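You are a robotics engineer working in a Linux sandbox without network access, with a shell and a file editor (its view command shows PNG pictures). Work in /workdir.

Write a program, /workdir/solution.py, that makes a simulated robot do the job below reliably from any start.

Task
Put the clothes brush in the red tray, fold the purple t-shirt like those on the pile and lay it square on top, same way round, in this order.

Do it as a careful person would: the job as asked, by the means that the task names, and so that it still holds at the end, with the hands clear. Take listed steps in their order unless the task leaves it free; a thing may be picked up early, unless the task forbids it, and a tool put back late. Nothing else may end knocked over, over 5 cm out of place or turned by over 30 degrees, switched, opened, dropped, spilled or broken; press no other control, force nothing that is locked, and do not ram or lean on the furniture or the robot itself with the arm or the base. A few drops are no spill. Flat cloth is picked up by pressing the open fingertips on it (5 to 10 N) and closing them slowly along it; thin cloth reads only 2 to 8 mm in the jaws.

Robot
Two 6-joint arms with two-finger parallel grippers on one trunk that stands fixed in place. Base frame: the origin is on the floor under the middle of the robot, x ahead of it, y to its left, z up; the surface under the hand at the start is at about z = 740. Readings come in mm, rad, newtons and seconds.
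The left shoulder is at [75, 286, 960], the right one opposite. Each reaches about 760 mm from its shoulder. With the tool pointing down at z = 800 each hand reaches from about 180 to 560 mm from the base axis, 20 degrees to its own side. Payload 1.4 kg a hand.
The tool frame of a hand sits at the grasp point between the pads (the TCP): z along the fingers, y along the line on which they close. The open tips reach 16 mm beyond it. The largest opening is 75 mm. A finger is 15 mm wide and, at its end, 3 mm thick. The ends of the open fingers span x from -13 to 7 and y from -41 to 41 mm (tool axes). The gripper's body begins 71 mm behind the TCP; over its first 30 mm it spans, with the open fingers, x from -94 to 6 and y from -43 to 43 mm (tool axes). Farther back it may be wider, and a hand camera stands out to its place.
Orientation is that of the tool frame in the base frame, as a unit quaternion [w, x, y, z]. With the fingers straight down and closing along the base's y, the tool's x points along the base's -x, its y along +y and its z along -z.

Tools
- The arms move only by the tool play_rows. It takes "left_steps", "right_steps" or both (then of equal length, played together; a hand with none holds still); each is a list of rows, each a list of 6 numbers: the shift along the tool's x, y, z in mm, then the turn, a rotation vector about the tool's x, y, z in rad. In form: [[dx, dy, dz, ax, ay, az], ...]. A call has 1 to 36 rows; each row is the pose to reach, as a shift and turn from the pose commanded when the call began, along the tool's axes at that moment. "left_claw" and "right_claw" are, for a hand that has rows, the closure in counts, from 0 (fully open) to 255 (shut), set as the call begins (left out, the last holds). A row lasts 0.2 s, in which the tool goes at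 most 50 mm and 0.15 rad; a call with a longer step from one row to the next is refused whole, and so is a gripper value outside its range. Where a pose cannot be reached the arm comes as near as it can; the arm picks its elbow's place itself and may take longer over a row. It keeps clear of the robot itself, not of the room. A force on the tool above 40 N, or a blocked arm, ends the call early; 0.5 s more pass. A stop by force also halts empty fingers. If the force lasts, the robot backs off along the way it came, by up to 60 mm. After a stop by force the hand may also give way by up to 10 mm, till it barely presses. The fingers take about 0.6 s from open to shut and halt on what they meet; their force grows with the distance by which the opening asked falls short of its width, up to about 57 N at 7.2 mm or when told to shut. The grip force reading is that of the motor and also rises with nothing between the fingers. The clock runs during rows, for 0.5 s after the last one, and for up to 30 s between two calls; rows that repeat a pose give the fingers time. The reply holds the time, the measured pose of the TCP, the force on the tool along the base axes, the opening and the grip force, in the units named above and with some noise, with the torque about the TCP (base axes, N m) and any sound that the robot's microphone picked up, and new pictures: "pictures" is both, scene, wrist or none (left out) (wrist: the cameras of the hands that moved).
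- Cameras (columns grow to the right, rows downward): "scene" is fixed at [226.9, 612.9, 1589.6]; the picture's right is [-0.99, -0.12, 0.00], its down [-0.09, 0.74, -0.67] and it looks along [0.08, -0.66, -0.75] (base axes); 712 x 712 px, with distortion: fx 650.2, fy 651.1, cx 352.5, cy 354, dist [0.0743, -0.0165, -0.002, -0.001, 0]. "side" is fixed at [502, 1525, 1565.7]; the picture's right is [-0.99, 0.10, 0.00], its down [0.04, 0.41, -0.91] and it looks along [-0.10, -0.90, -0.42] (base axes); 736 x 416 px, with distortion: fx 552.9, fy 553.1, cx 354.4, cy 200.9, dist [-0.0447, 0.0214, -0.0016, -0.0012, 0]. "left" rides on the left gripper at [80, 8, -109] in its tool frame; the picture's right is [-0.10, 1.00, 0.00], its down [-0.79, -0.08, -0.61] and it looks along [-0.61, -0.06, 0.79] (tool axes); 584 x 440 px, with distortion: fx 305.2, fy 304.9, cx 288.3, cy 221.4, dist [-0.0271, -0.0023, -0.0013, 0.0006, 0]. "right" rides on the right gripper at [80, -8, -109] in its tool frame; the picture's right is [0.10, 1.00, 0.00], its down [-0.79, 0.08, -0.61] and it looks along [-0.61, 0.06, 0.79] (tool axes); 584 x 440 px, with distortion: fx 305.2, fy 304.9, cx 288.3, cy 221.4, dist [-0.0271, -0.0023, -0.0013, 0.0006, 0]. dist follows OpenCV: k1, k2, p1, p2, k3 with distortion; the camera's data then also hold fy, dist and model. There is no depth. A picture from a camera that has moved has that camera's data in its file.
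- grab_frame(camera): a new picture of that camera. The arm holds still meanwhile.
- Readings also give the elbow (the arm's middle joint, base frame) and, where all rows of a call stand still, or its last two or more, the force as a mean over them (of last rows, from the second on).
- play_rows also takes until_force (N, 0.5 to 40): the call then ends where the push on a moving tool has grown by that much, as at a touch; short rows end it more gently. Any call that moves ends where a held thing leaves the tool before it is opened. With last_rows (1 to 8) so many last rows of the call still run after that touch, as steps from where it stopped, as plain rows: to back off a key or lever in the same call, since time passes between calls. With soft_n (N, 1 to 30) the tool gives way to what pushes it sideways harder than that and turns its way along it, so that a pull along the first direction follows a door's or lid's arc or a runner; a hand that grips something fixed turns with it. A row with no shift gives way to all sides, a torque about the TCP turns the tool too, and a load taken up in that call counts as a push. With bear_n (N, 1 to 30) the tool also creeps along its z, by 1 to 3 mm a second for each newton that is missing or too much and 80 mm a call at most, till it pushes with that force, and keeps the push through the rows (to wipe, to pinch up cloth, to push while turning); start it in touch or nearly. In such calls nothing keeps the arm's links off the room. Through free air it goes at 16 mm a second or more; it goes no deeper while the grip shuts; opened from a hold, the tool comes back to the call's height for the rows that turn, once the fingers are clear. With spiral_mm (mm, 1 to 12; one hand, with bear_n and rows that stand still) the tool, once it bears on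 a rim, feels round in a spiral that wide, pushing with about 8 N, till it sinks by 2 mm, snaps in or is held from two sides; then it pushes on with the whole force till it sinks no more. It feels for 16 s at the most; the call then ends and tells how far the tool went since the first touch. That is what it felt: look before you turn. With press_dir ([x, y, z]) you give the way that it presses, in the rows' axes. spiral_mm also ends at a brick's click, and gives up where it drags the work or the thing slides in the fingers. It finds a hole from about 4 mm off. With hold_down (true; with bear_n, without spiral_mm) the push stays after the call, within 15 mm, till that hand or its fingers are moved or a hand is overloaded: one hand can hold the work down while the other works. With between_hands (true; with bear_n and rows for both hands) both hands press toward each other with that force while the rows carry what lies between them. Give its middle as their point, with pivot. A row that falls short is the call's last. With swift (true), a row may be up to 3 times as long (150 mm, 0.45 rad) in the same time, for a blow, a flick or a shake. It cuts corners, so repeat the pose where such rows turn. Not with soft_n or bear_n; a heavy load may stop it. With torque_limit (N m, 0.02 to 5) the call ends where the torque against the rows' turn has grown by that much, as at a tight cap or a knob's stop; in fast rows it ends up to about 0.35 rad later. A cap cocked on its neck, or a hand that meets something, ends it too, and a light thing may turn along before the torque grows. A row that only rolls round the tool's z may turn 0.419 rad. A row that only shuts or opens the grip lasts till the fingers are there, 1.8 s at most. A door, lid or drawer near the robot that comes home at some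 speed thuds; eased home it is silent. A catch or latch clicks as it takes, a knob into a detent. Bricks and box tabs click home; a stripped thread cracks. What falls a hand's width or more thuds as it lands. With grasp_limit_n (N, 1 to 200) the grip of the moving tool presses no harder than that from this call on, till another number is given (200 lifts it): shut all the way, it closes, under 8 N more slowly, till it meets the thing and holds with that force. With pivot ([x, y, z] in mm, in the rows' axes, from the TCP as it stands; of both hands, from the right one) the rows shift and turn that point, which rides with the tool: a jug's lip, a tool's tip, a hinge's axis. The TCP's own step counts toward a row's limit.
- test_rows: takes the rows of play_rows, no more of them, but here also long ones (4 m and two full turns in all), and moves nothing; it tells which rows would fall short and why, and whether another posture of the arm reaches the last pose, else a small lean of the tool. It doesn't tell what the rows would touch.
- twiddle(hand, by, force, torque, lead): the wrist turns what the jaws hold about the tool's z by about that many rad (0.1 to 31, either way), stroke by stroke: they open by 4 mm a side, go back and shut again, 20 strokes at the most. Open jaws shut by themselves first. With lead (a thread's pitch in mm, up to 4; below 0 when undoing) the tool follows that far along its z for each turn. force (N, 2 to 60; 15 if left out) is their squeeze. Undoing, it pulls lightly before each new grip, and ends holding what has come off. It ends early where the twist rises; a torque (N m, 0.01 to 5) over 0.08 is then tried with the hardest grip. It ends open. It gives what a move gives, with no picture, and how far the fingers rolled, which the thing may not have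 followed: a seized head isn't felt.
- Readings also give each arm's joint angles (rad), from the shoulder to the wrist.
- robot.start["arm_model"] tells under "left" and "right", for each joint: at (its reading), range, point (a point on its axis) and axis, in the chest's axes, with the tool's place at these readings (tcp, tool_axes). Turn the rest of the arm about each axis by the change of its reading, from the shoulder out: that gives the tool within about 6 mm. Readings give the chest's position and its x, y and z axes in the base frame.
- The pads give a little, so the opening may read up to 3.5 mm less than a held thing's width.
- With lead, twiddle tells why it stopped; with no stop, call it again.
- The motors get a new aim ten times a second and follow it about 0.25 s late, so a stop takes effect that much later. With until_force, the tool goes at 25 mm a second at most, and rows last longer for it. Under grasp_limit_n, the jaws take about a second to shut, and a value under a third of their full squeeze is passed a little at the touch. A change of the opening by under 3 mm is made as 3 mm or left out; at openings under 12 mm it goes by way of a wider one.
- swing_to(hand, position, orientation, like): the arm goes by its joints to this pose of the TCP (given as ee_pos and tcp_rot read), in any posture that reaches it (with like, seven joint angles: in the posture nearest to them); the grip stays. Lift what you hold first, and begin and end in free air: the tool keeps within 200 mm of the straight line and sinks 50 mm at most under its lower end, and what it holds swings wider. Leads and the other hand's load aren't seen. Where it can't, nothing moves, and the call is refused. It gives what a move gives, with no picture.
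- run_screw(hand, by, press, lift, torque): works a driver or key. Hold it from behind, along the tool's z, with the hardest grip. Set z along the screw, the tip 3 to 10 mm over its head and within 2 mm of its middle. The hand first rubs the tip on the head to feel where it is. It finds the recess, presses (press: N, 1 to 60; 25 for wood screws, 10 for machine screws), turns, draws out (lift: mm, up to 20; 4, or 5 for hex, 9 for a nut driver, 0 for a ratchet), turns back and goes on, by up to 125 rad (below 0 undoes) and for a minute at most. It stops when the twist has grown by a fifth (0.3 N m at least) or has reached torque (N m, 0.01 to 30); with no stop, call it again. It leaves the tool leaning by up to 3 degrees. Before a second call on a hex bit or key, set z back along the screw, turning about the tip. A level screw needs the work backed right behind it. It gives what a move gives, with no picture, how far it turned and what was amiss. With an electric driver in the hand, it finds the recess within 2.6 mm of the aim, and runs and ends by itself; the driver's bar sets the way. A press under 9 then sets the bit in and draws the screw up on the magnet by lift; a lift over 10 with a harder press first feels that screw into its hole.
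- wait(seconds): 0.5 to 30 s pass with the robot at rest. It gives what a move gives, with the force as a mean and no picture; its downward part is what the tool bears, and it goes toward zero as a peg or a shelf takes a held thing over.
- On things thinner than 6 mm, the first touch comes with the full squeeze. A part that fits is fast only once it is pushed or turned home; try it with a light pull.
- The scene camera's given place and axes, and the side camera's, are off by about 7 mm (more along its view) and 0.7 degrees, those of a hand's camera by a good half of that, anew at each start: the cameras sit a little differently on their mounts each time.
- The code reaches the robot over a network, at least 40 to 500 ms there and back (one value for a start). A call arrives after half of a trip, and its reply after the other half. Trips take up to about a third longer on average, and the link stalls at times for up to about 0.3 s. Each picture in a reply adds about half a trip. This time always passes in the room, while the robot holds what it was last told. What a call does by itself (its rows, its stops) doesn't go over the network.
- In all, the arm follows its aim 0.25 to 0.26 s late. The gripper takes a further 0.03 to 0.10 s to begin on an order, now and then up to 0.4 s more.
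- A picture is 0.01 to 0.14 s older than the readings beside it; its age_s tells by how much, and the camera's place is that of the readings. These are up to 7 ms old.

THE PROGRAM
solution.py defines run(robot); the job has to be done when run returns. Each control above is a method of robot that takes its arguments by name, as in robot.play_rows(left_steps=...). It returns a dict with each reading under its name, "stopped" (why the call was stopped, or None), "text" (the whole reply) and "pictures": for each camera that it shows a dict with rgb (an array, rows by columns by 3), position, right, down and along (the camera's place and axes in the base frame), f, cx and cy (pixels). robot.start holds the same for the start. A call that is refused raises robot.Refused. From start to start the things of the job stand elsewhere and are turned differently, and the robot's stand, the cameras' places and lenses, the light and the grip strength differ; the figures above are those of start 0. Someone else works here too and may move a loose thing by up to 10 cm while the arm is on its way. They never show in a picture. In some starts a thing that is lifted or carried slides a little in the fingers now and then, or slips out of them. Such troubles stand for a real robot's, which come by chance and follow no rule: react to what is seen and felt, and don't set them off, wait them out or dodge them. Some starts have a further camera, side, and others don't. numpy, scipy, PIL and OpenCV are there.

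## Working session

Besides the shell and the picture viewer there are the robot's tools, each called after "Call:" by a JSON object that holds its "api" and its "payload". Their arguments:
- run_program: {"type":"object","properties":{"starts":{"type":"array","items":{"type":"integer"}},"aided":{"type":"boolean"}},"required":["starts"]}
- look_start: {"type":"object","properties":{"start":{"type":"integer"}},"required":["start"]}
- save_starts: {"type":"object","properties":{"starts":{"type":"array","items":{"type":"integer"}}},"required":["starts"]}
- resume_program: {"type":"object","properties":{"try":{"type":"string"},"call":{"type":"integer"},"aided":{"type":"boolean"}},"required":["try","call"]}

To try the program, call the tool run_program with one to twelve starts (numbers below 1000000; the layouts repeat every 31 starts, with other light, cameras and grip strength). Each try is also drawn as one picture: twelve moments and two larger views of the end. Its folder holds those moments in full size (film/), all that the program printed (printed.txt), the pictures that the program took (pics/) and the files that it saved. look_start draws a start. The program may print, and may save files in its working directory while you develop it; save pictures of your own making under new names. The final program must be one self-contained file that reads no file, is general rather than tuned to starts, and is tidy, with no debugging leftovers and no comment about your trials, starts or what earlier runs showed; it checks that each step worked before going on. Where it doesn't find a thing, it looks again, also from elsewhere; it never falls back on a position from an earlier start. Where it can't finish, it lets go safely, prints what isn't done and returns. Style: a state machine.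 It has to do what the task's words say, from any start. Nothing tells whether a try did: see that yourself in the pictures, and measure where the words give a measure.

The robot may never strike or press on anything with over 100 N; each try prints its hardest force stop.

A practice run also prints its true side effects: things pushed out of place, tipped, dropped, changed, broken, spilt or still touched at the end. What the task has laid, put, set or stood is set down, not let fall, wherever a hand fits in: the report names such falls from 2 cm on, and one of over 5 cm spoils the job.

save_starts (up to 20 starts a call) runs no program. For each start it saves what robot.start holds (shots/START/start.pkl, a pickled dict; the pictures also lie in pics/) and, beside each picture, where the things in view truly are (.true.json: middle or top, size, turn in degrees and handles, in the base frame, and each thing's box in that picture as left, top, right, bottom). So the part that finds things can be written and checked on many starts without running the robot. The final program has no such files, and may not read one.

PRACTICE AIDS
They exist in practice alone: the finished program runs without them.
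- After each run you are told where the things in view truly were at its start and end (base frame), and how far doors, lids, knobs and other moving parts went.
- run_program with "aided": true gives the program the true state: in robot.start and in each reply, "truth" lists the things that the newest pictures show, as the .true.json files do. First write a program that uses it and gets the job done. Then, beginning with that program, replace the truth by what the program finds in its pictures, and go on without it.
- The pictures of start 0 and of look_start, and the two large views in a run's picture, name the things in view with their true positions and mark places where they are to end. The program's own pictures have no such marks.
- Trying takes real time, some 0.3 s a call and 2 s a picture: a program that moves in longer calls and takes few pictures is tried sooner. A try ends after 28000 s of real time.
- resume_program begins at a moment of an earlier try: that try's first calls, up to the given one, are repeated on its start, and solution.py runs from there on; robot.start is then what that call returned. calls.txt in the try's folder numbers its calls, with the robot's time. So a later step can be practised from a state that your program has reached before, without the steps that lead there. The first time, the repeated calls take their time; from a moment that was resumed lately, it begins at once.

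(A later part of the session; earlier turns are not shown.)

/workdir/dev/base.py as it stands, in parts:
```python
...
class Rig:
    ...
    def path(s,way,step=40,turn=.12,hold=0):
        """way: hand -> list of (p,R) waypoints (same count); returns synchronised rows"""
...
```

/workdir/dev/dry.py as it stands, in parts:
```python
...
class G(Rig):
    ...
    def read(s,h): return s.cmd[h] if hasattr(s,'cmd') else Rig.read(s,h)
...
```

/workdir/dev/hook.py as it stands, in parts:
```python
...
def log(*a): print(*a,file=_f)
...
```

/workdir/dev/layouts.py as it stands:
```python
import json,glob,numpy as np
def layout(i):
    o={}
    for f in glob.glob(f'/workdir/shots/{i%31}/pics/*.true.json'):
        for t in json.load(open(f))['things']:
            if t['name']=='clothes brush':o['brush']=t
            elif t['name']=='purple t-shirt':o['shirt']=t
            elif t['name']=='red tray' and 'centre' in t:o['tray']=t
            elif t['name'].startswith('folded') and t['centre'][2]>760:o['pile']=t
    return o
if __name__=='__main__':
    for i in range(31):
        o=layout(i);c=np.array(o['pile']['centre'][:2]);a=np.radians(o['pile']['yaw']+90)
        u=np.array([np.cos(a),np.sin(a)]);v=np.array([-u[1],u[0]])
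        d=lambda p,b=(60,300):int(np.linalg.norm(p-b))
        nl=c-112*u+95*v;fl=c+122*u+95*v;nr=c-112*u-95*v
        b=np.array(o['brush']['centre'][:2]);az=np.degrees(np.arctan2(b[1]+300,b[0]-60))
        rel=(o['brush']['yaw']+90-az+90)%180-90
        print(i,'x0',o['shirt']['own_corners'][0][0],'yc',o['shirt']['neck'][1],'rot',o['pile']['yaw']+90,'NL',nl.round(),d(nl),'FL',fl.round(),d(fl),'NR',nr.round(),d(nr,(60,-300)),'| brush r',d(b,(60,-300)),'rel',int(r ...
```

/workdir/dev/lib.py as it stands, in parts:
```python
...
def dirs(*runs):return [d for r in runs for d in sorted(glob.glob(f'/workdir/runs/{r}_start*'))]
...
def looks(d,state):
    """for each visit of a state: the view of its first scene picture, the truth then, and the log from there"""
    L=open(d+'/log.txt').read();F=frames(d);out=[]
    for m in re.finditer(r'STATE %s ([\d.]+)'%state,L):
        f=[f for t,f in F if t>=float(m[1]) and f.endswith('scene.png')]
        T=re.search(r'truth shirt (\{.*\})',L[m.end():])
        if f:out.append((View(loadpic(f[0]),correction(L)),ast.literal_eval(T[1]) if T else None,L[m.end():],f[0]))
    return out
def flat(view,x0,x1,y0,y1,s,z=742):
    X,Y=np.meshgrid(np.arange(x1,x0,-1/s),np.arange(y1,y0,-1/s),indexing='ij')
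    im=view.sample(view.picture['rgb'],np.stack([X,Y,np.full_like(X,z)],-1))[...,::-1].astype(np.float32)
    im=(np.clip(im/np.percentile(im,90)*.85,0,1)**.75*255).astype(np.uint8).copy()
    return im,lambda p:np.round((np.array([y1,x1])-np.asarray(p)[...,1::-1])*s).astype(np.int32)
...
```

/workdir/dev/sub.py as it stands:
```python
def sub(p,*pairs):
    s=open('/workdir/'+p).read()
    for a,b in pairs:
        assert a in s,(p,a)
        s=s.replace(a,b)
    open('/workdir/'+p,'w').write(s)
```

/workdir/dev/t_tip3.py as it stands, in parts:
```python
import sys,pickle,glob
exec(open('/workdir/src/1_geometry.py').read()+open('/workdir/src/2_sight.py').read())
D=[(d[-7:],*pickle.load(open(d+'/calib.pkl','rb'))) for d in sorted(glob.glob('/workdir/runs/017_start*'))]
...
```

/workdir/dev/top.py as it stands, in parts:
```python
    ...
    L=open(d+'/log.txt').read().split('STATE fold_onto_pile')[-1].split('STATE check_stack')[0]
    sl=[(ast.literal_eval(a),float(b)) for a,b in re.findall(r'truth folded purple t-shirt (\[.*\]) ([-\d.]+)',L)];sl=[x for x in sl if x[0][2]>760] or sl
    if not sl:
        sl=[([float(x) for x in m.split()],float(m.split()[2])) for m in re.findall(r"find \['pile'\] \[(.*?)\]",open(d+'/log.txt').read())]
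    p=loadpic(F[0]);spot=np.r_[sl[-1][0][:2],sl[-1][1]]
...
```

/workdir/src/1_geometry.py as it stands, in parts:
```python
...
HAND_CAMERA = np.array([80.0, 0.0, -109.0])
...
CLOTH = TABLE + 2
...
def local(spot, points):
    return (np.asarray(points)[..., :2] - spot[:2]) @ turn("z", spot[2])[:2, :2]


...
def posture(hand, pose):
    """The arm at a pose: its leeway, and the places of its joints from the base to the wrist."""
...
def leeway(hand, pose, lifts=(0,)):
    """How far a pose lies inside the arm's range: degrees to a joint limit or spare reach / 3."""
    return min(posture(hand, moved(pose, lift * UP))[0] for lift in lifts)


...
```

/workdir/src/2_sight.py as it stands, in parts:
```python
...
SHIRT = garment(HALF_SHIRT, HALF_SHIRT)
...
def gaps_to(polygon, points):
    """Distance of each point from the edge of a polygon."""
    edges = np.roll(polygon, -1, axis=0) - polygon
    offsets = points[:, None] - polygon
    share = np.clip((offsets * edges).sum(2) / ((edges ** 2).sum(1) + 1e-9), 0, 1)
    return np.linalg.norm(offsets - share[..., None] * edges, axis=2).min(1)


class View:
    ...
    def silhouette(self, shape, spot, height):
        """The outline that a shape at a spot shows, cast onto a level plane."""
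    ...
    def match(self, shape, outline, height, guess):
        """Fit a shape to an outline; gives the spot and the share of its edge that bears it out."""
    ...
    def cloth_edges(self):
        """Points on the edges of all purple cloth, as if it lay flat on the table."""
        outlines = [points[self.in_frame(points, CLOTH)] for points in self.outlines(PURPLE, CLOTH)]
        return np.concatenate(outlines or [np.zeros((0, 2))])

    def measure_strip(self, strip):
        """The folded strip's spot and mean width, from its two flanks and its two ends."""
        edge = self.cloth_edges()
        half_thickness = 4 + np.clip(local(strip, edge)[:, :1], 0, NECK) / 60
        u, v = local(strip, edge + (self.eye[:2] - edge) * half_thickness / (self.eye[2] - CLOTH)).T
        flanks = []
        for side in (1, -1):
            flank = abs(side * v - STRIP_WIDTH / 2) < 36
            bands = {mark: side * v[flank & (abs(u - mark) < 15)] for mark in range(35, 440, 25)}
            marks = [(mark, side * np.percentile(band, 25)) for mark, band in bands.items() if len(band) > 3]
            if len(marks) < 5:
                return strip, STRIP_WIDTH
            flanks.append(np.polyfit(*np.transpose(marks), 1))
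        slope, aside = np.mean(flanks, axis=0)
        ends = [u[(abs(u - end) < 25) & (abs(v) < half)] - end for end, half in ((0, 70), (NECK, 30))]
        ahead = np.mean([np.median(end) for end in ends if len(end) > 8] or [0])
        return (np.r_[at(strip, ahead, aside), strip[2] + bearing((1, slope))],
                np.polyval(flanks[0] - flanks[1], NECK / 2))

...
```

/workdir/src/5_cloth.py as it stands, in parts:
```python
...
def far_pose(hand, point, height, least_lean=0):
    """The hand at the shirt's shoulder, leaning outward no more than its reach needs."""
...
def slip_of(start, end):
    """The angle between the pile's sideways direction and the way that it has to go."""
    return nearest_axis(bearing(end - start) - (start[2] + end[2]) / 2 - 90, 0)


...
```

View /workdir/view/a.png

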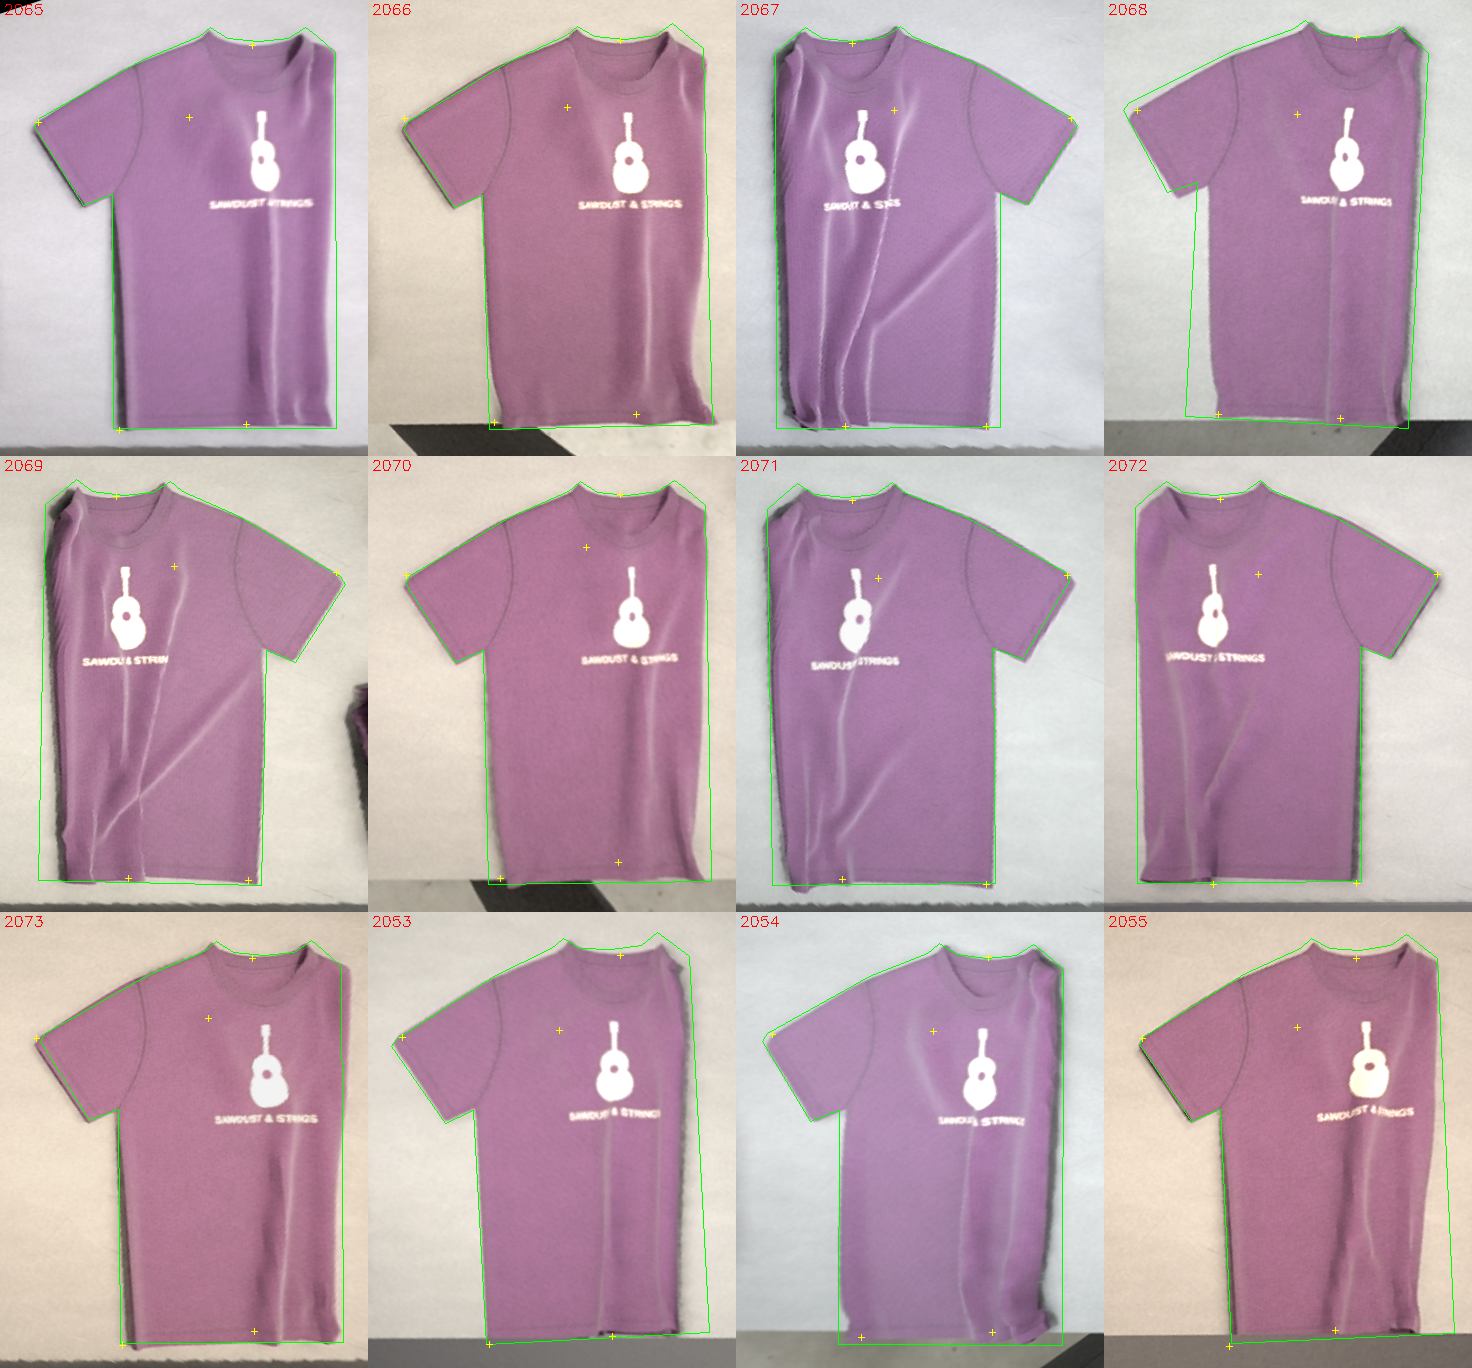

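```bash
cd /workdir/dev; cat > /tmp/t.py <<'EOF'
import sys;sys.path.insert(0,'/workdir/dev')
from lib import *
for p,h in (((636,-36),0),((626,-45),0),((626,23),0),((632,30),0),((645,30),0),((626,138),188),((626,168),205),((640,168),205)):
    P=far_pose('right',np.array(p,float),CLOTH+h);c=P[0]+P[1]@HAND_CAMERA
    print(p,h,'lean',round(np.degrees(np.arccos(-P[1][2,2]))),'cam',c,'leeway',round(leeway('right',P),1),posture('right',P)[1][2])
EOF
python3 /tmp/t.py; grep -n "find \[" ../runs/027_start2063/log.txt | head -12; python3 - <<'EOF'
import sys;sys.path.insert(0,'/workdir/dev')
import glob
print(sorted(glob.glob('/workdir/runs/027_start2063/film/*')))
EOF
grep -n "stop=stopped" -A2 ../runs/027_start2063/log.txt | cut -c1-170
```

```text
(636, -36) 0 lean 36 cam [510.4 -93.6 800.2] leeway 5.7 [ 308.  -186.3 1035.9]
(626, -45) 0 lean 34 cam [ 501.8 -101.   804.8] leeway 7.2 [ 305.9 -189.2 1045.6]
(626, 23) 0 lean 40 cam [503.  -47.2 790.8] leeway 5.1 [ 298.9 -163.7 1028.2]
(632, 30) 0 lean 44 cam [506.9 -42.1 781.2] leeway 7.4 [ 296.4 -163.6 1035.7]
(645, 30) 0 lean 46 cam [518.3 -41.5 776.3] leeway 6.1 [ 300.  -164.6 1026.4]
(626, 138) 188 lean 66 cam [510.   48.2 914.2] leeway 7.2 [ 255.8 -148.5 1093.8]
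(626, 168) 205 lean 72 cam [515.3  76.5 916.2] leeway 6.2 [ 254.5 -139.2 1085.4]
(640, 168) 205 lean 76 cam [530.5  79.7 906.4] leeway 6.4 [ 259.1 -139.3 1078.6]
6:find ['shirt'] [171.3  -1.3  -0.4] 1.0
57:find ['shirt'] [181.6  20.7  -0.7] 1.0
61:find ['pile'] [ 347.4 -416.1  -10.2] 1.0
68:find ['shirt'] [181.6  23.9  -0.8] 0.65
101:find ['onceL'] [186.9  25.8   3.1] 0.75
121:find ['onceL'] [187.1  26.1   3.1] 0.76
141:find ['onceL'] [187.2  25.6   3.3] 0.77
161:find ['onceL'] [187.6  25.3   3.4] 0.77
181:find ['onceL'] [187.6  25.4   3.4] 0.77
214:find ['strip'] [198.7  26.8  -2. ] 0.98
215:find ['pile'] [ 347.4 -416.   -10.2] 1.0
237:find ['strip'] [198.8  27.   -2.1] 0.98
['/workdir/runs/027_start2063/film/00_0s.png', '/workdir/runs/027_start2063/film/01_15s.png', '/workdir/runs/027_start2063/film/02_33s.png', '/workdir/runs/027_start2063/film/03_50s.png', '/workdir/runs/027_start2063/film/04_63s.png', '/workdir/runs/027_start2063/film/05_85s.png', '/workdir/runs/027_start2063/film/06_101s.png', '/workdir/runs/027_start2063/film/07_123s.png', '/workdir/runs/027_start2063/film/08_143s.png', '/workdir/runs/027_start2063/film/09_166s.png', '/workdir/runs/027_start2063/film/10_183s.png', '/workdir/runs/027_start2063/film/11_208s.png']
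108:[30] move<travel<pinch<fold_side rows=22 t=78.2 real=11 stop=stopped in row 22 (right hand): the force on the tool passed its limit at 40 N (the readings are from aft
109-    right tip [636.  -35.7 771.8] off [ 3.2 -2.9 11.6] lag [0. 0. 0.] rot [0. 0. 0.] F [-2.9, -0.7, -0.9] w 46.2 0.1
110-    left tip [219.  -42.1 764.4] off [2.2 3.5 6.7] lag [0. 0. 0.] rot [0. 0. 0.] F [-0.2, 0.1, -1.2] w 45.9 0.0
--
128:[33] move<travel<pinch<fold_side rows=22 t=92.7 real=10 stop=stopped in row 22 (right hand): the force on the tool passed its limit at 40 N (the readings are from aft
129-    right tip [635.9 -34.3 773.6] off [ 2.9 -1.7 13.5] lag [0. 0. 0.] rot [0. 0. 0.] F [-5.7, -2.4, 1.0] w 46.2 0.0
130-    left tip [220.1 -41.6 766.1] off [3.1 3.7 8.4] lag [0. 0. 0.] rot [0. 0. 0.] F [-1.2, -0.4, -1.1] w 45.9 0.1
--
148:[36] move<travel<pinch<fold_side rows=22 t=106.9 real=11 stop=stopped in row 22 (right hand): the force on the tool passed its limit at 40 N (the readings are from af
149-    right tip [632.3 -35.2 767.3] off [-0.9 -3.1  7.1] lag [0. 0. 0.] rot [0. 0. 0.] F [4.9, 2.3, -0.5] w 46.2 0.1
150-    left tip [219.1 -42.6 766. ] off [1.7 3.2 8.3] lag [0. 0. 0.] rot [0. 0. 0.] F [1.5, -2.8, -1.1] w 45.9 0.0
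--
168:[39] move<travel<pinch<fold_side rows=22 t=121.4 real=9 stop=stopped in row 22 (right hand): the force on the tool passed its limit at 40 N (the readings are from aft
169-    right tip [629.6 -34.1 766.5] off [-4.1 -2.4  6.3] lag [0. 0. 0.] rot [0. 0. 0.] F [-2.6, -0.8, 1.0] w 46.2 0.1
170-    left tip [219.4 -44.1 767.7] off [ 1.7  2.  10. ] lag [0. 0. 0.] rot [0. 0. 0.] F [-0.7, 0.2, -0.2] w 45.9 0.1
```

```bash
cd /workdir; python3 - <<'EOF'
import re,glob,numpy as np
rows=[]
for d in sorted(glob.glob('runs/02[2578]_start*')):
    L=open(d+'/log.txt').read();best=(0,)
    for m in re.finditer(r'\[\d+\] (\S+) rows.*stop=(\S+).*\n((?:    (?:left|right) tip.*\n)+)',L):
        for h,t,F in re.findall(r'(left|right) tip \[(.*?)\].*F \[(.*?)\]',m[3]):
            t=np.array(t.split(),float);F=np.array(F.split(','),float);r=np.hypot(t[0]-60,t[1]-(300 if h=='left' else -300))
            if t[2]>752 and r>560:best=max(best,(round(np.linalg.norm(F)),h[0],round(r),round(t[2]),m[1][:24]))
    rows.append((best,d[5:]))
for b,d in sorted(rows)[::-1][:14]:print(d,b)
print([b[0] for b,d in sorted(rows)])
EOF
grep -l "stop=stopped" runs/0{16,17,2}*/log.txt | while read f; do echo $f $(grep "stop=stopped" $f | awk '{print $2}' | sort | uniq -c); done; awk '/STATE fold_side/{n++} n==6' runs/027_start2063/log.txt | head -16 | cut -c1-200
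```

```text
027_start2063 (13, 'r', 717, 926, 'move<fold_side<g<<module')
027_start2062 (13, 'l', 604, 753, 'grip<pinch<fold_side<g')
022_start2027 (12, 'r', 688, 929, 'move<fold_side<g<<module')
022_start2037 (12, 'r', 671, 803, 'move<travel<turn_brush<g')
028_start2071 (12, 'r', 658, 820, 'move<move<fold_side<g')
022_start2033 (12, 'l', 673, 928, 'move<fold_side<g<<module')
025_start2040 (11, 'r', 745, 765, 'move<turn_brush<g<<modul')
025_start2045 (11, 'r', 651, 807, 'move<travel<take_brush<p')
027_start2057 (11, 'r', 636, 758, 'move<travel<pinch<fold_s')
025_start2042 (11, 'r', 634, 782, 'move<shift<pass_brush<g')
022_start2030 (11, 'r', 599, 805, 'move<travel<take_brush<p')
027_start2055 (11, 'l', 686, 924, 'move<fold_side<g<<module')
027_start2058 (11, 'l', 627, 757, 'move<travel<pinch<fold_s')
025_start2039 (11, 'l', 600, 761, 'move<travel<pinch<fold_s')
[4, 4, 6, 6, 8, 8, 8, 9, 9, 9, 9, 9, 9, 9, 9, 9, 10, 10, 10, 10, 10, 10, 10, 10, 10, 10, 10, 10, 10, 10, 10, 11, 11, 11, 11, 11, 11, 11, 11, 12, 12, 12, 12, 13, 13]
runs/020_start1/log.txt 1 move<pass_brush<g<<module>
runs/020_start14/log.txt 1 move<push_pile<return_pile<g
runs/021_start2022/log.txt 1 grip<take_brush<pass_brush<g
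runs/022_start2029/log.txt 1 move<shift<settle<push_pile
runs/022_start2030/log.txt 1 grip<open_hands<let_go<g 1 move<shift<pass_brush<g
runs/025_start2041/log.txt 3 move<push_pile<return_pile<g
runs/025_start2044/log.txt 2 move<push_pile<return_pile<g
runs/025_start2045/log.txt 2 move<push_pile<return_pile<g
runs/027_start2063/log.txt 4 move<travel<pinch<fold_side
STATE fold_side 130.2 cpu 4.0
[42] move<travel<pinch<fold_side rows=22 t=135.6 real=9 stop=None
    right tip [633.4 -29.9 767.3] off [-0.3  1.8  7.2] lag [0. 0. 0.] rot [ 0.2 -0.6  0.1] F [-9.7, -4.3, 0.8] w 46.2 0.1
    left tip [221.1 -45.5 762.4] off [3.3 0.4 4.7] lag [0. 0. 0.] rot [-0.2 -0.4 -0.3] F [-2.3, 3.7, 1.1] w 45.9 0.0
has_moved ('shirt',) False
[43] move<pinch<fold_side<g rows=4 t=137.1 real=14 stop=None
    right tip [634.9 -31.2 752.7] off [10.2  4.7 24.6] lag [0. 0. 0.] rot [ 1.3 -2.4 -0.1] F [5.9, 2.2, 5.6] w 46.2 0.1
    left tip [220.2 -48.  752.5] off [ 3.3 -7.6 26.8] lag [0. 0. 0.] rot [-1.6  0.8  0.4] F [1.9, 1.1, 12.1] w 45.9 0.1
[44] grip<pinch<fold_side<g rows=1 t=139.8 real=32 stop=None
    right tip [634.9 -29.9 752.5] off [10.1  6.  24.4] lag [0. 0. 0.] rot [ 1.7 -2.8  0.2] F [0.8, 1.0, 5.2] w 3.6 34.2
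    left tip [219.5 -50.4 752.6] off [  2.5 -10.   26.9] lag [0. 0. 0.] rot [-2.7  1.2  0.5] F [0.7, 1.9, 12.2] w 3.0 35.3
[45] move<fold_side<g<<module> rows=12 t=142.9 real=32 stop=None
    right tip [629.2 135.3 925.9] off [ -4.5  -1.3 -10.5] lag [0. 0. 0.] rot [-0.7  1.6  0.2] F [-10.9, -7.8, -1.6] w 3.6 34.1
    left tip [221.3 144.1 927.8] off [ 3.5 -2.5 -4.5] lag [0. 0. 0.] rot [ 0.4 -1.   0.2] F [0.4, -0.5, -1.4] w 3.0 34.0
[46] move<fold_side<g<<module> rows=13 t=146.1 real=38 stop=None
    right tip [636.9 -52.2 754.2] off [ 3.2 11.2  6. ] lag [0. 0. 0.] rot [ 1.2 -0.8  1.1] F [6.0, 3.1, 4.0] w 3.3 33.9
```

```bash
cd /workdir; sed -n 1,68p runs/027_start2063/log.txt | grep -v "^    >" | grep -v truth | cut -c1-190; grep -h "^calib" runs/02[578]*/log.txt | sed 's/.*{.left.: array(\[\([^]]*\)\]), .right.: array(\[\([^]]*\)\])} {.*/\1 | \2/' | awk '{printf "%s ;", $0} NR%3==0{print ""}'
```

```text
variant {'HEM_PINCH': (26, 70), 'SHOULDER_PINCH': (442, 80), 'LAY_DRAG': 20, 'LAY_INSET': 22} {'shirt': array([184.,  10.,   0.]), 'pile': array([ 351., -434.,  -10.]), 'tray': array([315., 
STATE calibrate 0.0 cpu 0.6
[1] move<travel<park<look rows=14 t=3.5 real=4 stop=None
    left tip [ 83.6 571.4 904.1] off [-0.2 -0.4 -0.1] lag [0. 0. 0.] rot [0.1 0.1 0. ] F [0.3, 0.8, 0.7] w 75.0 0.1
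    right tip [  84.6 -571.9  903.6] off [ 0.8 -0.2 -0.6] lag [0. 0. 0.] rot [ 0.2  0.3 -0.1] F [0.6, -0.6, 0.2] w 75.0 0.2
find ['shirt'] [171.3  -1.3  -0.4] 1.0
[2] move<travel<calibrate<g rows=23 t=8.9 real=6 stop=None
    left tip [211.6 -63.7 877.9] off [ 0.7 -2.1 -3.3] lag [0. 0. 0.] rot [-0.1 -0.2 -0.3] F [-0.3, 1.2, 0.5] w 0.0 43.6
    right tip [  83.8 -571.2  903.2] off [ 0.   0.5 -1. ] lag [0. 0. 0.] rot [ 0.3  0.1 -0.1] F [0.5, -1.1, -0.3] w 0.0 41.6
[3] move<shift<calibrate<g rows=2 t=9.9 real=2 stop=None
    left tip [184.7   0.  879.7] off [ 1.2 -2.8 -1.6] lag [0. 0. 0.] rot [0.2 0.2 0.1] F [1.9, -2.5, 0.3] w 0.0 43.1
[4] move<travel<touch<g rows=16 t=13.8 real=5 stop=None
    left tip [312.6  85.2 765.7] off [ 0.7 -2.4  1.9] lag [0. 0. 0.] rot [-0.3  0.   0.1] F [1.2, -2.3, -0.3] w 0.0 42.8
[5] move<touch<g<calibrate rows=4 t=15.2 real=10 stop=None
    left tip [312.   86.8 740.2] off [ 4.9 -2.8 10.5] lag [0. 0. 0.] rot [-0.1 -0.8 -0.3] F [-0.3, -0.1, 5.0] w 0.0 43.2
[6] move<touch<g<calibrate rows=4 t=16.6 real=11 stop=None
    left tip [312.4  90.5 815.9] off [ 0.5  2.9 -2.8] lag [0. 0. 0.] rot [ 0.9 -0.1 -0.2] F [-0.6, -1.8, -2.3] w 0.0 42.9
touch ('left', array([311.9,  87.7])) 3.589231067482274 [364.  376.8]
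[7] move<travel<touch<g rows=7 t=18.7 real=3 stop=None
    left tip [513.  106.8 768.4] off [0.9 0.6 4.7] lag [0. 0. 0.] rot [-0.2 -0.1  0.2] F [0.0, 0.2, 1.1] w 0.0 43.0
[8] move<touch<g<calibrate rows=4 t=20.0 real=8 stop=None
    left tip [511.  107.2 738.6] off [5.1 0.7 9. ] lag [0. 0. 0.] rot [ 0.5 -1.   0.1] F [1.5, -1.9, 2.6] w 0.0 43.2
[9] move<touch<g<calibrate rows=4 t=21.5 real=10 stop=None
    left tip [510.8 108.7 815.3] off [-1.2  2.4 -3.3] lag [0. 0. 0.] rot [0.7 0.1 0.2] F [-0.7, -0.5, -1.0] w 0.0 43.0
touch ('left', array([512. , 106.2])) 5.17377515745045 [274.  426.6]
[10] move<travel<calibrate<g rows=22 t=26.6 real=7 stop=None
    left tip [ 82.  574.2 904.9] off [-1.8  2.4  0.6] lag [0. 0. 0.] rot [ 0.3  0.2 -0.4] F [0.1, 1.8, -0.4] w 0.0 43.0
    right tip [209.3  60.9 882.2] off [-2.4  2.6  1. ] lag [0. 0. 0.] rot [ 0.1 -0.3  0.1] F [-4.0, -5.4, -1.5] w 0.0 42.1
[11] move<shift<calibrate<g rows=2 t=27.7 real=1 stop=None
    right tip [181.7  -5.  880.4] off [-2.2  0.9 -0.9] lag [0. 0. 0.] rot [-0.4  0.4 -0. ] F [2.4, 2.7, 1.0] w 0.0 41.6
[12] move<travel<touch<g rows=18 t=31.9 real=7 stop=None
    right tip [313.1 -91.6 768.9] off [2.5 0.8 3.7] lag [0. 0. 0.] rot [ 0.1 -0.5 -0.3] F [-0.1, 0.0, 1.6] w 0.0 41.9
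[13] move<touch<g<calibrate rows=4 t=33.3 real=20 stop=None
    right tip [334.6 -75.1 762.9] off [28.9 23.1 31.7] lag [0. 0. 0.] rot [ 5.1 -7.3  0.4] F [-1.4, -0.7, 13.3] w 0.0 42.0
[14] move<touch<g<calibrate rows=4 t=34.7 real=17 stop=None
    right tip [309.9 -92.4 817.9] off [-0.7 -0.1 -2.3] lag [0. 0. 0.] rot [-0.2  0.4  0.1] F [0.1, -0.8, -2.4] w 0.0 42.0
touch ('right', array([310.6, -92.3])) -16.24413371696494 None
[15] move<travel<touch<g rows=13 t=38.0 real=4 stop=None
    right tip [ 510.7 -112.   771.9] off [0.2 1.8 6.7] lag [0. 0. 0.] rot [-0.2 -0.6  0. ] F [1.0, -0.1, 1.7] w 0.0 41.7
[16] move<touch<g<calibrate rows=4 t=39.4 real=17 stop=None
    right tip [ 516.  -107.4  756.5] off [11.5 10.8 25.3] lag [0. 0. 0.] rot [ 2.7 -2.5  0.8] F [0.2, -1.2, 7.7] w 0.0 42.0
[17] move<touch<g<calibrate rows=4 t=40.9 real=20 stop=None
    right tip [ 508.4 -112.9  816.9] off [-2.1  0.8 -3.3] lag [0. 0. 0.] rot [0.6 0.2 0. ] F [4.8, 1.4, -1.7] w 0.0 41.5
touch ('right', array([ 510.5, -113.8])) -10.644133716964916 [231.8 346.8]
[18] move<travel<touch<g rows=5 t=42.5 real=3 stop=None
    right tip [414.3 -22.9 769.8] off [3.2 0.1 4.6] lag [0. 0. 0.] rot [ 0.3 -0.4  0.1] F [1.1, -0.2, 1.9] w 0.0 41.3
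[19] move<touch<g<calibrate rows=4 t=43.9 real=15 stop=None
    right tip [427.1 -10.4 762.7] off [22.  17.7 31.5] lag [0. 0. 0.] rot [ 3.9 -4.7  0.4] F [-1.6, -1.1, 8.3] w 0.0 42.1
[20] move<touch<g<calibrate rows=4 t=45.4 real=20 stop=None
    right tip [409.9 -23.7 816.3] off [-1.2 -0.7 -3.9] lag [0. 0. 0.] rot [0.1 0.7 0.1] F [-0.3, -0.2, -1.9] w 0.0 41.5
touch ('right', array([411.1, -23. ])) -16.34413371696496 [285.2 363.2]
find ['shirt'] [181.6  20.7  -0.7] 1.0
calib [ 3.2  8.7 -0.4] [ 0.5 -0.5 -0.1] {'left': array([-2.3, -1.5,  4.4]), 'right': array([  1.4,  -0.3, -10. ])} {'left': array([-2.8,  3.2,  0.9]), 'right': array([ 5.7, -2.6,  0.8])}
[21] move<travel<park<look rows=20 t=50.4 real=7 stop=None
    right tip [  85.8 -571.9  902.1] off [ 2.  -0.1 -2.1] lag [0. 0. 0.] rot [ 0.5 -0.1  0.1] F [1.6, -2.9, 0.8] w 0.0 41.9
find ['pile'] [ 347.4 -416.1  -10.2] 1.0
STATE find_flat_shirt 50.4 cpu 2.3
find ['shirt'] [181.6  23.9  -0.8] 0.65
-0.6,  6.7, -4.  |   0.6,  -4.5, -10.  ;-0.4,  0.5, -3.7 | -0.2, -0.4,  1.4 ;-0.2,  1.4, -0.8 |  0. , -0.5,  1.2 ;
 2.1, -1.8,  0.9 | -2. ,  1.5,  2.9 ; 1.2, -3.4,  3.  | -0.3,  2.1,  1.  ;-2.6,  1.7, -3.5 |  1.6, -1.2,  2.8 ;
 2.5,  2.2, -2.6 | -1.2, -2.9,  1.9 ;-2.1, -0.7, -3.2 |  0.8,  0.9, -0.5 ;-3.7,  1.5,  0.  |  2.9, -2.2, -7.2 ;
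-0.3,  2.8, -3.4 |  1. , -2.1, -1.5 ;-0.3,  0.9, -2.6 |  0.2, -1.3, -0.8 ;-0.4,  3. , -3.  |  0.1, -2.9,  1.2 ;
-0.8, -0.2, -1.3 |  0.9,  0.2, -4.9 ; 0.4, -1.1,  1.3 | -1.6,  1.7,  0.2 ; 0.8,  0.5, -0.9 | -0.3,  0.4,  1.  ;
-4.5, -3.6, -2.7 |  3.5,  3.8, -4.2 ; 1.2,  1.4, -0.4 | -0.7, -1.1,  3.4 ;-2.1,  6.8, -7.3 |  1.2, -4.9,  1.7 ;
-1.1, -0.1, -2.5 | 1.1, 0.9, 0.5 ; 1. , -2.7, -5.4 | -2. ,  3.3, -0.9 ;-1.4,  4.4, -1.2 |  1.7, -2.8, -6.6 ;
 2.1, -1.9,  4.4 | -1.7,  0.6, -4.1 ;-2.3, -1.5,  4.4 |   1.4,  -0.3, -10.  ;1. , 0.7, 2.2 |  0. , -0.8,  0.1 ;
-1.5, -4.7, -2.1 | 1.3, 2.3, 1.6 ;-2.3,  2.3, -2.4 |  1.3, -2.3, -5.1 ;-1.3, -3.3,  0.9 |  1.2,  2.6, -1.5 ;
-0.7,  0.6, -0.4 |  0.1,  0.3, -0.1 ;-0.6,  0.9, -0.  | -0.1, -1.9, -0.8 ;-0.2,  5.3, -4.  |  0. , -7.3, -9.1 ;
-0.9,  0.6, -3.6 |  0.5, -0.2,  3.5 ; 1.2,  0.7, -0.7 | -1.7, -0. , -2.8 ; 2.6, -0.3, -0.3 | -1.3,  0.7,  5.6 ;
```

```bash
cd /workdir/dev; cat > t_ret.py <<'EOF'
from lib import *
from layouts import layout
for d in dirs(*sys.argv[1:]):
    L=open(d+'/log.txt').read();n=int(d[-4:]);o=layout(n)['pile'];home=np.r_[o['centre'][:2],o['yaw']+90]
    fs=[np.array(x.split(),float) for x in re.findall(r"find \['stack'\] \[(.*?)\]",L)];ps=[np.array(x.split(),float) for x in re.findall(r"find \['pile'\] \[(.*?)\]",L)]
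    sl=[(ast.literal_eval(a),float(b)) for a,b in re.findall(r'truth folded purple t-shirt (\[.*\]) ([-\d.]+)',L)]
    top=[s for s in sl if s[0][2]>760][-1];bot=[s for s in sl if s[0][2]<760]
    w=re.search(r"calib.*'right': array\(\[(.*?)\]\)} {.*'right': array\(\[(.*?)\]",L)
    print(n,'home',home,'staged',ps[-1],'stack fit',fs[0]-ps[-1],'slip %3d'%slip_of(ps[-1],home),'n',len(fs)-1,'end',local(home,top[0]),round(top[1]-home[2]),'bot',local(np.r_[bot[0][0][:2],home[2]],bot[-1][0]),'fit err',fs[-1]-np.r_[top[0][:2],top[1]],'stops',L.count('stop=stopped'),w[1].split(',')[2],'|',w[2].replace(' ',''))
EOF
python3 t_ret.py 022 025
```

```text
Traceback (most recent call last):
  File "/workdir/dev/t_ret.py", line 9, in <module>
    print(n,'home',home,'staged',ps[-1],'stack fit',fs[0]-ps[-1],'slip %3d'%slip_of(ps[-1],home),'n',len(fs)-1,'end',local(home,top[0]),round(top[1]-home[2]),'bot',local(np.r_[bot[0][0][:2],home[2]],bot[-1][0]),'fit err',fs[-1]-np.r_[top[0][:2],top[1]],'stops',L.count('stop=stopped'),w[1].split(',')[2],'|',w[2].replace(' ',''))
                                                                                                                                                                                                                                                                                             ~^^^
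TypeError: 'NoneType' object is not subscriptable
```

```bash
cd /workdir/dev; python3 t_ret.py 025
```

```text
2039 home [ 378. -277.   -9.] staged [ 378.8 -200.     4.6] stack fit [-5.6  3.5 -8.6] slip   1 n 1 end [-7.4 15. ] -2 bot [-8.2 39.2] fit err [-6.2 13.1 -6.3] stops 0  -10.  | 3.7,-2.1,-1.1
2040 home [ 350. -478.  -26.] staged [ 390.7 -208.6    3.8] stack fit [ -9.8 -11.4   0.5] slip   2 n 1 end [ 3.7 17.4] -1 bot [4.1 9.8] fit err [-16.2  -9.3  -2.2] stops 0   1.4 | -2.6,-1.4,-2.2
2041 home [ 324. -458.    4.] staged [ 355.  -223.     3.5] stack fit [-12.   -6.2   1. ] slip -11 n 4 end [16.1  0.9] -5 bot [12.5 -7.9] fit err [-17.  -10.1   1.3] stops 3   1.2 | -1.4,-0.,3.7
2042 home [ 368. -321.   -2.] staged [ 369.1 -221.4    3.7] stack fit [ -6.1 -11.   -2.5] slip  -1 n 1 end [2.7 9.1] -3 bot [2.8 7.1] fit err [ -4.9 -13.6   0.1] stops 0   2.9 | -4.2,-1.3,-0.8
2043 home [ 310. -350.   -1.] staged [ 340.3 -225.8    7.1] stack fit [ -7.6 -10.2  -1.5] slip -16 n 1 end [12.8 11.2] -2 bot [11.9  4.2] fit err [-4.  -7.2 -3.1] stops 0   1.  | -2.3,-1.6,0.8
2044 home [ 324. -419.    8.] staged [ 336.  -219.1    9.7] stack fit [-8.7 -8.9  2.2] slip -12 n 3 end [27.3  7.3] 1 bot [28.   5.2] fit err [ -2.5 -11.5   1. ] stops 2   2.8 | -1.,0.5,-2.2
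2045 home [ 411. -516.   16.] staged [ 385.6 -228.8    5.5] stack fit [ -9.4 -16.   -1.7] slip  -5 n 2 end [10.7 30.2] -10 bot [10.5 22. ] fit err [-10.3 -24.2  -1.5] stops 2   1.9 | -1.2,-0.2,2.8
2046 home [ 428. -477.   -6.] staged [ 406.4 -207.8    2.3] stack fit [-11.8  -8.9   2.8] slip   6 n 1 end [ 2.6 13.3] -1 bot [5.7 3.6] fit err [-13.8  -6.6  -3. ] stops 0  -0.5 | -2.,-1.5,-0.8
2047 home [ 356. -301.  -17.] staged [ 367.6 -220.2   -0.4] stack fit [-8.8 -1.7  0.2] slip   0 n 1 end [-1.5 15.2] -1 bot [-2.2 14. ] fit err [-10.3   7.1  -1.6] stops 0  -7.2 | 2.5,-0.8,-2.8
2048 home [ 348. -462.    0.] staged [ 363.8 -212.9    4.9] stack fit [-10.8  -9.8  -2.3] slip  -6 n 1 end [ 7. 10.] 0 bot [5. 3.] fit err [-13.  -13.4  -2.9] stops 0  -1.5 | -0.1,-1.4,-0.4
2049 home [ 342. -473.   -2.] staged [ 367.5 -207.2    3.4] stack fit [ -9.  -11.4  -1.7] slip  -6 n 1 end [ 6.6 12.2] -1 bot [6.9 4.2] fit err [-10.4 -16.4  -4.1] stops 0  -0.8 | -0.2,-1.5,0.3
2050 home [ 336. -460.    0.] staged [ 364.3 -214.3    3.7] stack fit [ -9.9 -11.2  -0.9] slip  -8 n 1 end [ 4. -1.] -5 bot [ 4. -6.] fit err [-15.4 -19.5  -2.7] stops 0   1.2 | -1.,-0.9,1.3
```

```bash
cd /workdir; python3 - <<'EOF'
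import sys;sys.path.insert(0,'dev')
from sub import sub
sub('src/2_sight.py',
("""    def measure_strip(self, strip):""",
'''    def measure_open_side(self, shirt, side):
        """The shirt's spot from the collar and the side that still lies flat."""
        edge = self.cloth_edges()
        near = gaps_to(self.silhouette(SHIRT, shirt, CLOTH), edge) < 40
        edge = edge[near & (side * local(shirt, edge)[:, 1] > -30)]
        return self.match(SHIRT, edge, CLOTH, shirt)[0] if len(edge) > 100 else shirt

    def measure_strip(self, strip):'''))
EOF
cat > dev/t_once3.py <<'EOF'
from lib import *
for d in dirs('025','027','028'):
    v,T,L,f=looks(d,'find_flat_shirt')[-1]
    m=re.search(r"find \['once(.)'\] \[(.*?)\]",L);spot=np.array(m[2].split(),float);side=-1 if m[1]=='L' else 1
    s2=v.measure_open_side(spot,side);O=np.array(T['own_corners'])[:,:2];h,s=(O[0],O[3]) if side==1 else (O[1],O[2])
    e=lambda p:np.r_[side*local(p,h)[1]-182,side*local(p,s)[1]-274,side*local(p,T['neck'])[1],local(p,T['neck'])[0]-484]
    print(d[-4:],'%2d'%side,e(spot),e(s2),s2)
EOF
cd dev; python3 t_once3.py
```

```text
2039  1 [-15.5  -0.6   1.9  -0.3] [-7.4 -1.1 -0.7 -3.6] [189.9 -13.6   2.2]
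2040 -1 [-14.8  -1.5   0.4  -0.6] [ 1.7 -2.5 -4.9 -5.4] [188.7  64.6  -2.7]
2041 -1 [-16.   -1.3  -1.6  -2. ] [-11.1   1.2   0.3  -4.8] [187.8  48.9   0. ]
2042  1 [-3.5 10.8 21.2 -8.8] [  5.4   4.5  11.4 -14.4] [184.8 -23.1   3.3]
2043 -1 [-21.5  -5.5  -3.4   2. ] [ 1.2 -1.5 -4.1 -5.3] [187.5  61.1  -2.2]
2044 -1 [-22.2  -8.2  -6.6  -0.5] [ 0.8 -1.5 -4.  -7.2] [193.3  59.7  -1.5]
2045 -1 [-18.4  -2.8  -2.4   0.7] [ -6.6  -8.6 -12.3  -4.2] [185.7  63.2  -4.6]
2046 -1 [-18.6   0.1   1.8  -0.5] [ 2.1 -2.5 -6.2 -8.1] [190.4  63.9  -3. ]
2047  1 [-8.5 -0.9 -1.9 -2.4] [-4.7 -3.7 -6.3 -5.8] [187.2 -28.1   3.3]
2048 -1 [-11.8  -2.2  -3.5  -3.5] [ 1.1 -3.7 -8.3 -8.9] [193.   61.   -2.3]
2049 -1 [-11.2  -5.3  -5.8  -3.4] [-1.4 -6.6 -9.5 -7.8] [192.   60.4  -3.1]
2050 -1 [-14.7  -6.4  -6.7  -0.8] [-4.2 -6.  -8.6 -6.3] [191.4  61.6  -2.8]
2053  1 [ -3.3  -8.2 -11.4  -7.9] [-0.7 -4.2 -7.  -9.1] [191.4 -26.    2.9]
2054  1 [-28.   -7.1  -2.6   1.1] [-24.6  -1.5   3.6   3.4] [176.6   1.8  -0.6]
2055  1 [  2.5   2.7   4.5 -10.4] [  8.9   1.7   1.9 -13.8] [192.9 -28.4   3.6]
2056 -1 [-20.8   1.2   4.3  -1.4] [ 5.6  3.1  0.2 -9.2] [194.6  66.4  -2.4]
2057  1 [-36.1 -10.5   0.7   0.9] [ 0.1  2.6  8.2 -9.9] [198.3 -30.2   1.6]
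2058 -1 [-28.5 -12.8 -10.1   3.2] [-11.1  -6.1  -6.1  -2.2] [182.1  50.9  -0.6]
2059 -1 [-12.2  12.6  15.3  -0.2] [  7.8   1.5  -3.1 -11.6] [191.8  60.8  -1.8]
2060  1 [-13.4  -7.7  -2.   -3.8] [-9.8 -5.1  0.3 -3.4] [183.4  -2.2  -0.3]
2061  1 [-19.    6.3   8.7  -0.9] [-13.1  -4.2  -6.   -3.7] [190.7 -14.    1.7]
2062 -1 [-16.2  -2.3   0.2   2.7] [-2.6 -1.  -1.5 -1.5] [184.3  63.5  -3.3]
2063 -1 [-17.1   2.8   6.3   2.9] [14.1  6.3  3.3 -8. ] [198.1  57.2  -0.7]
2064 -1 [-7.4 -1.8  1.4 -2.7] [ 3.   1.8  3.4 -6.2] [186.5  62.   -1.5]
2065  1 [-8.   1.3  7.2 -4.7] [ 6.2  0.   2.3 -9.4] [189.9 -28.    2.4]
2066  1 [-7.3  4.4  6.1 -1.4] [-0.7  1.2  0.6 -5.4] [192.  -23.6   2.9]
2067 -1 [-16.6  -1.3  -0.9  -3. ] [-3.6 -1.  -3.6 -8.6] [190.7  52.4  -1.7]
2068  1 [-42.  -11.5  -6.2   1. ] [-6.7 -4.  -5.7 -7.1] [197.1 -12.4   1.1]
2069 -1 [-16.2  -5.6  -8.4  -1.9] [-12.4  -1.4  -4.   -3.1] [189.1  50.6  -1. ]
2070  1 [-14.9   4.5   8.7   0.6] [-1.4  3.3  4.1 -2.3] [191.2 -22.    3.2]
2071 -1 [-11.6   3.1   9.3  -3.6] [-7.6 -2.6  1.2 -5.4] [186.5  48.4  -0.7]
2072 -1 [-5.7  5.3  8.8 -5.3] [  5.2   1.5   1.6 -12.1] [194.5  65.   -1.9]
2073  1 [-2.2 10.8 14.3 -3. ] [12.5  6.9  6.  -5.4] [185.4 -22.4   3.1]
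```

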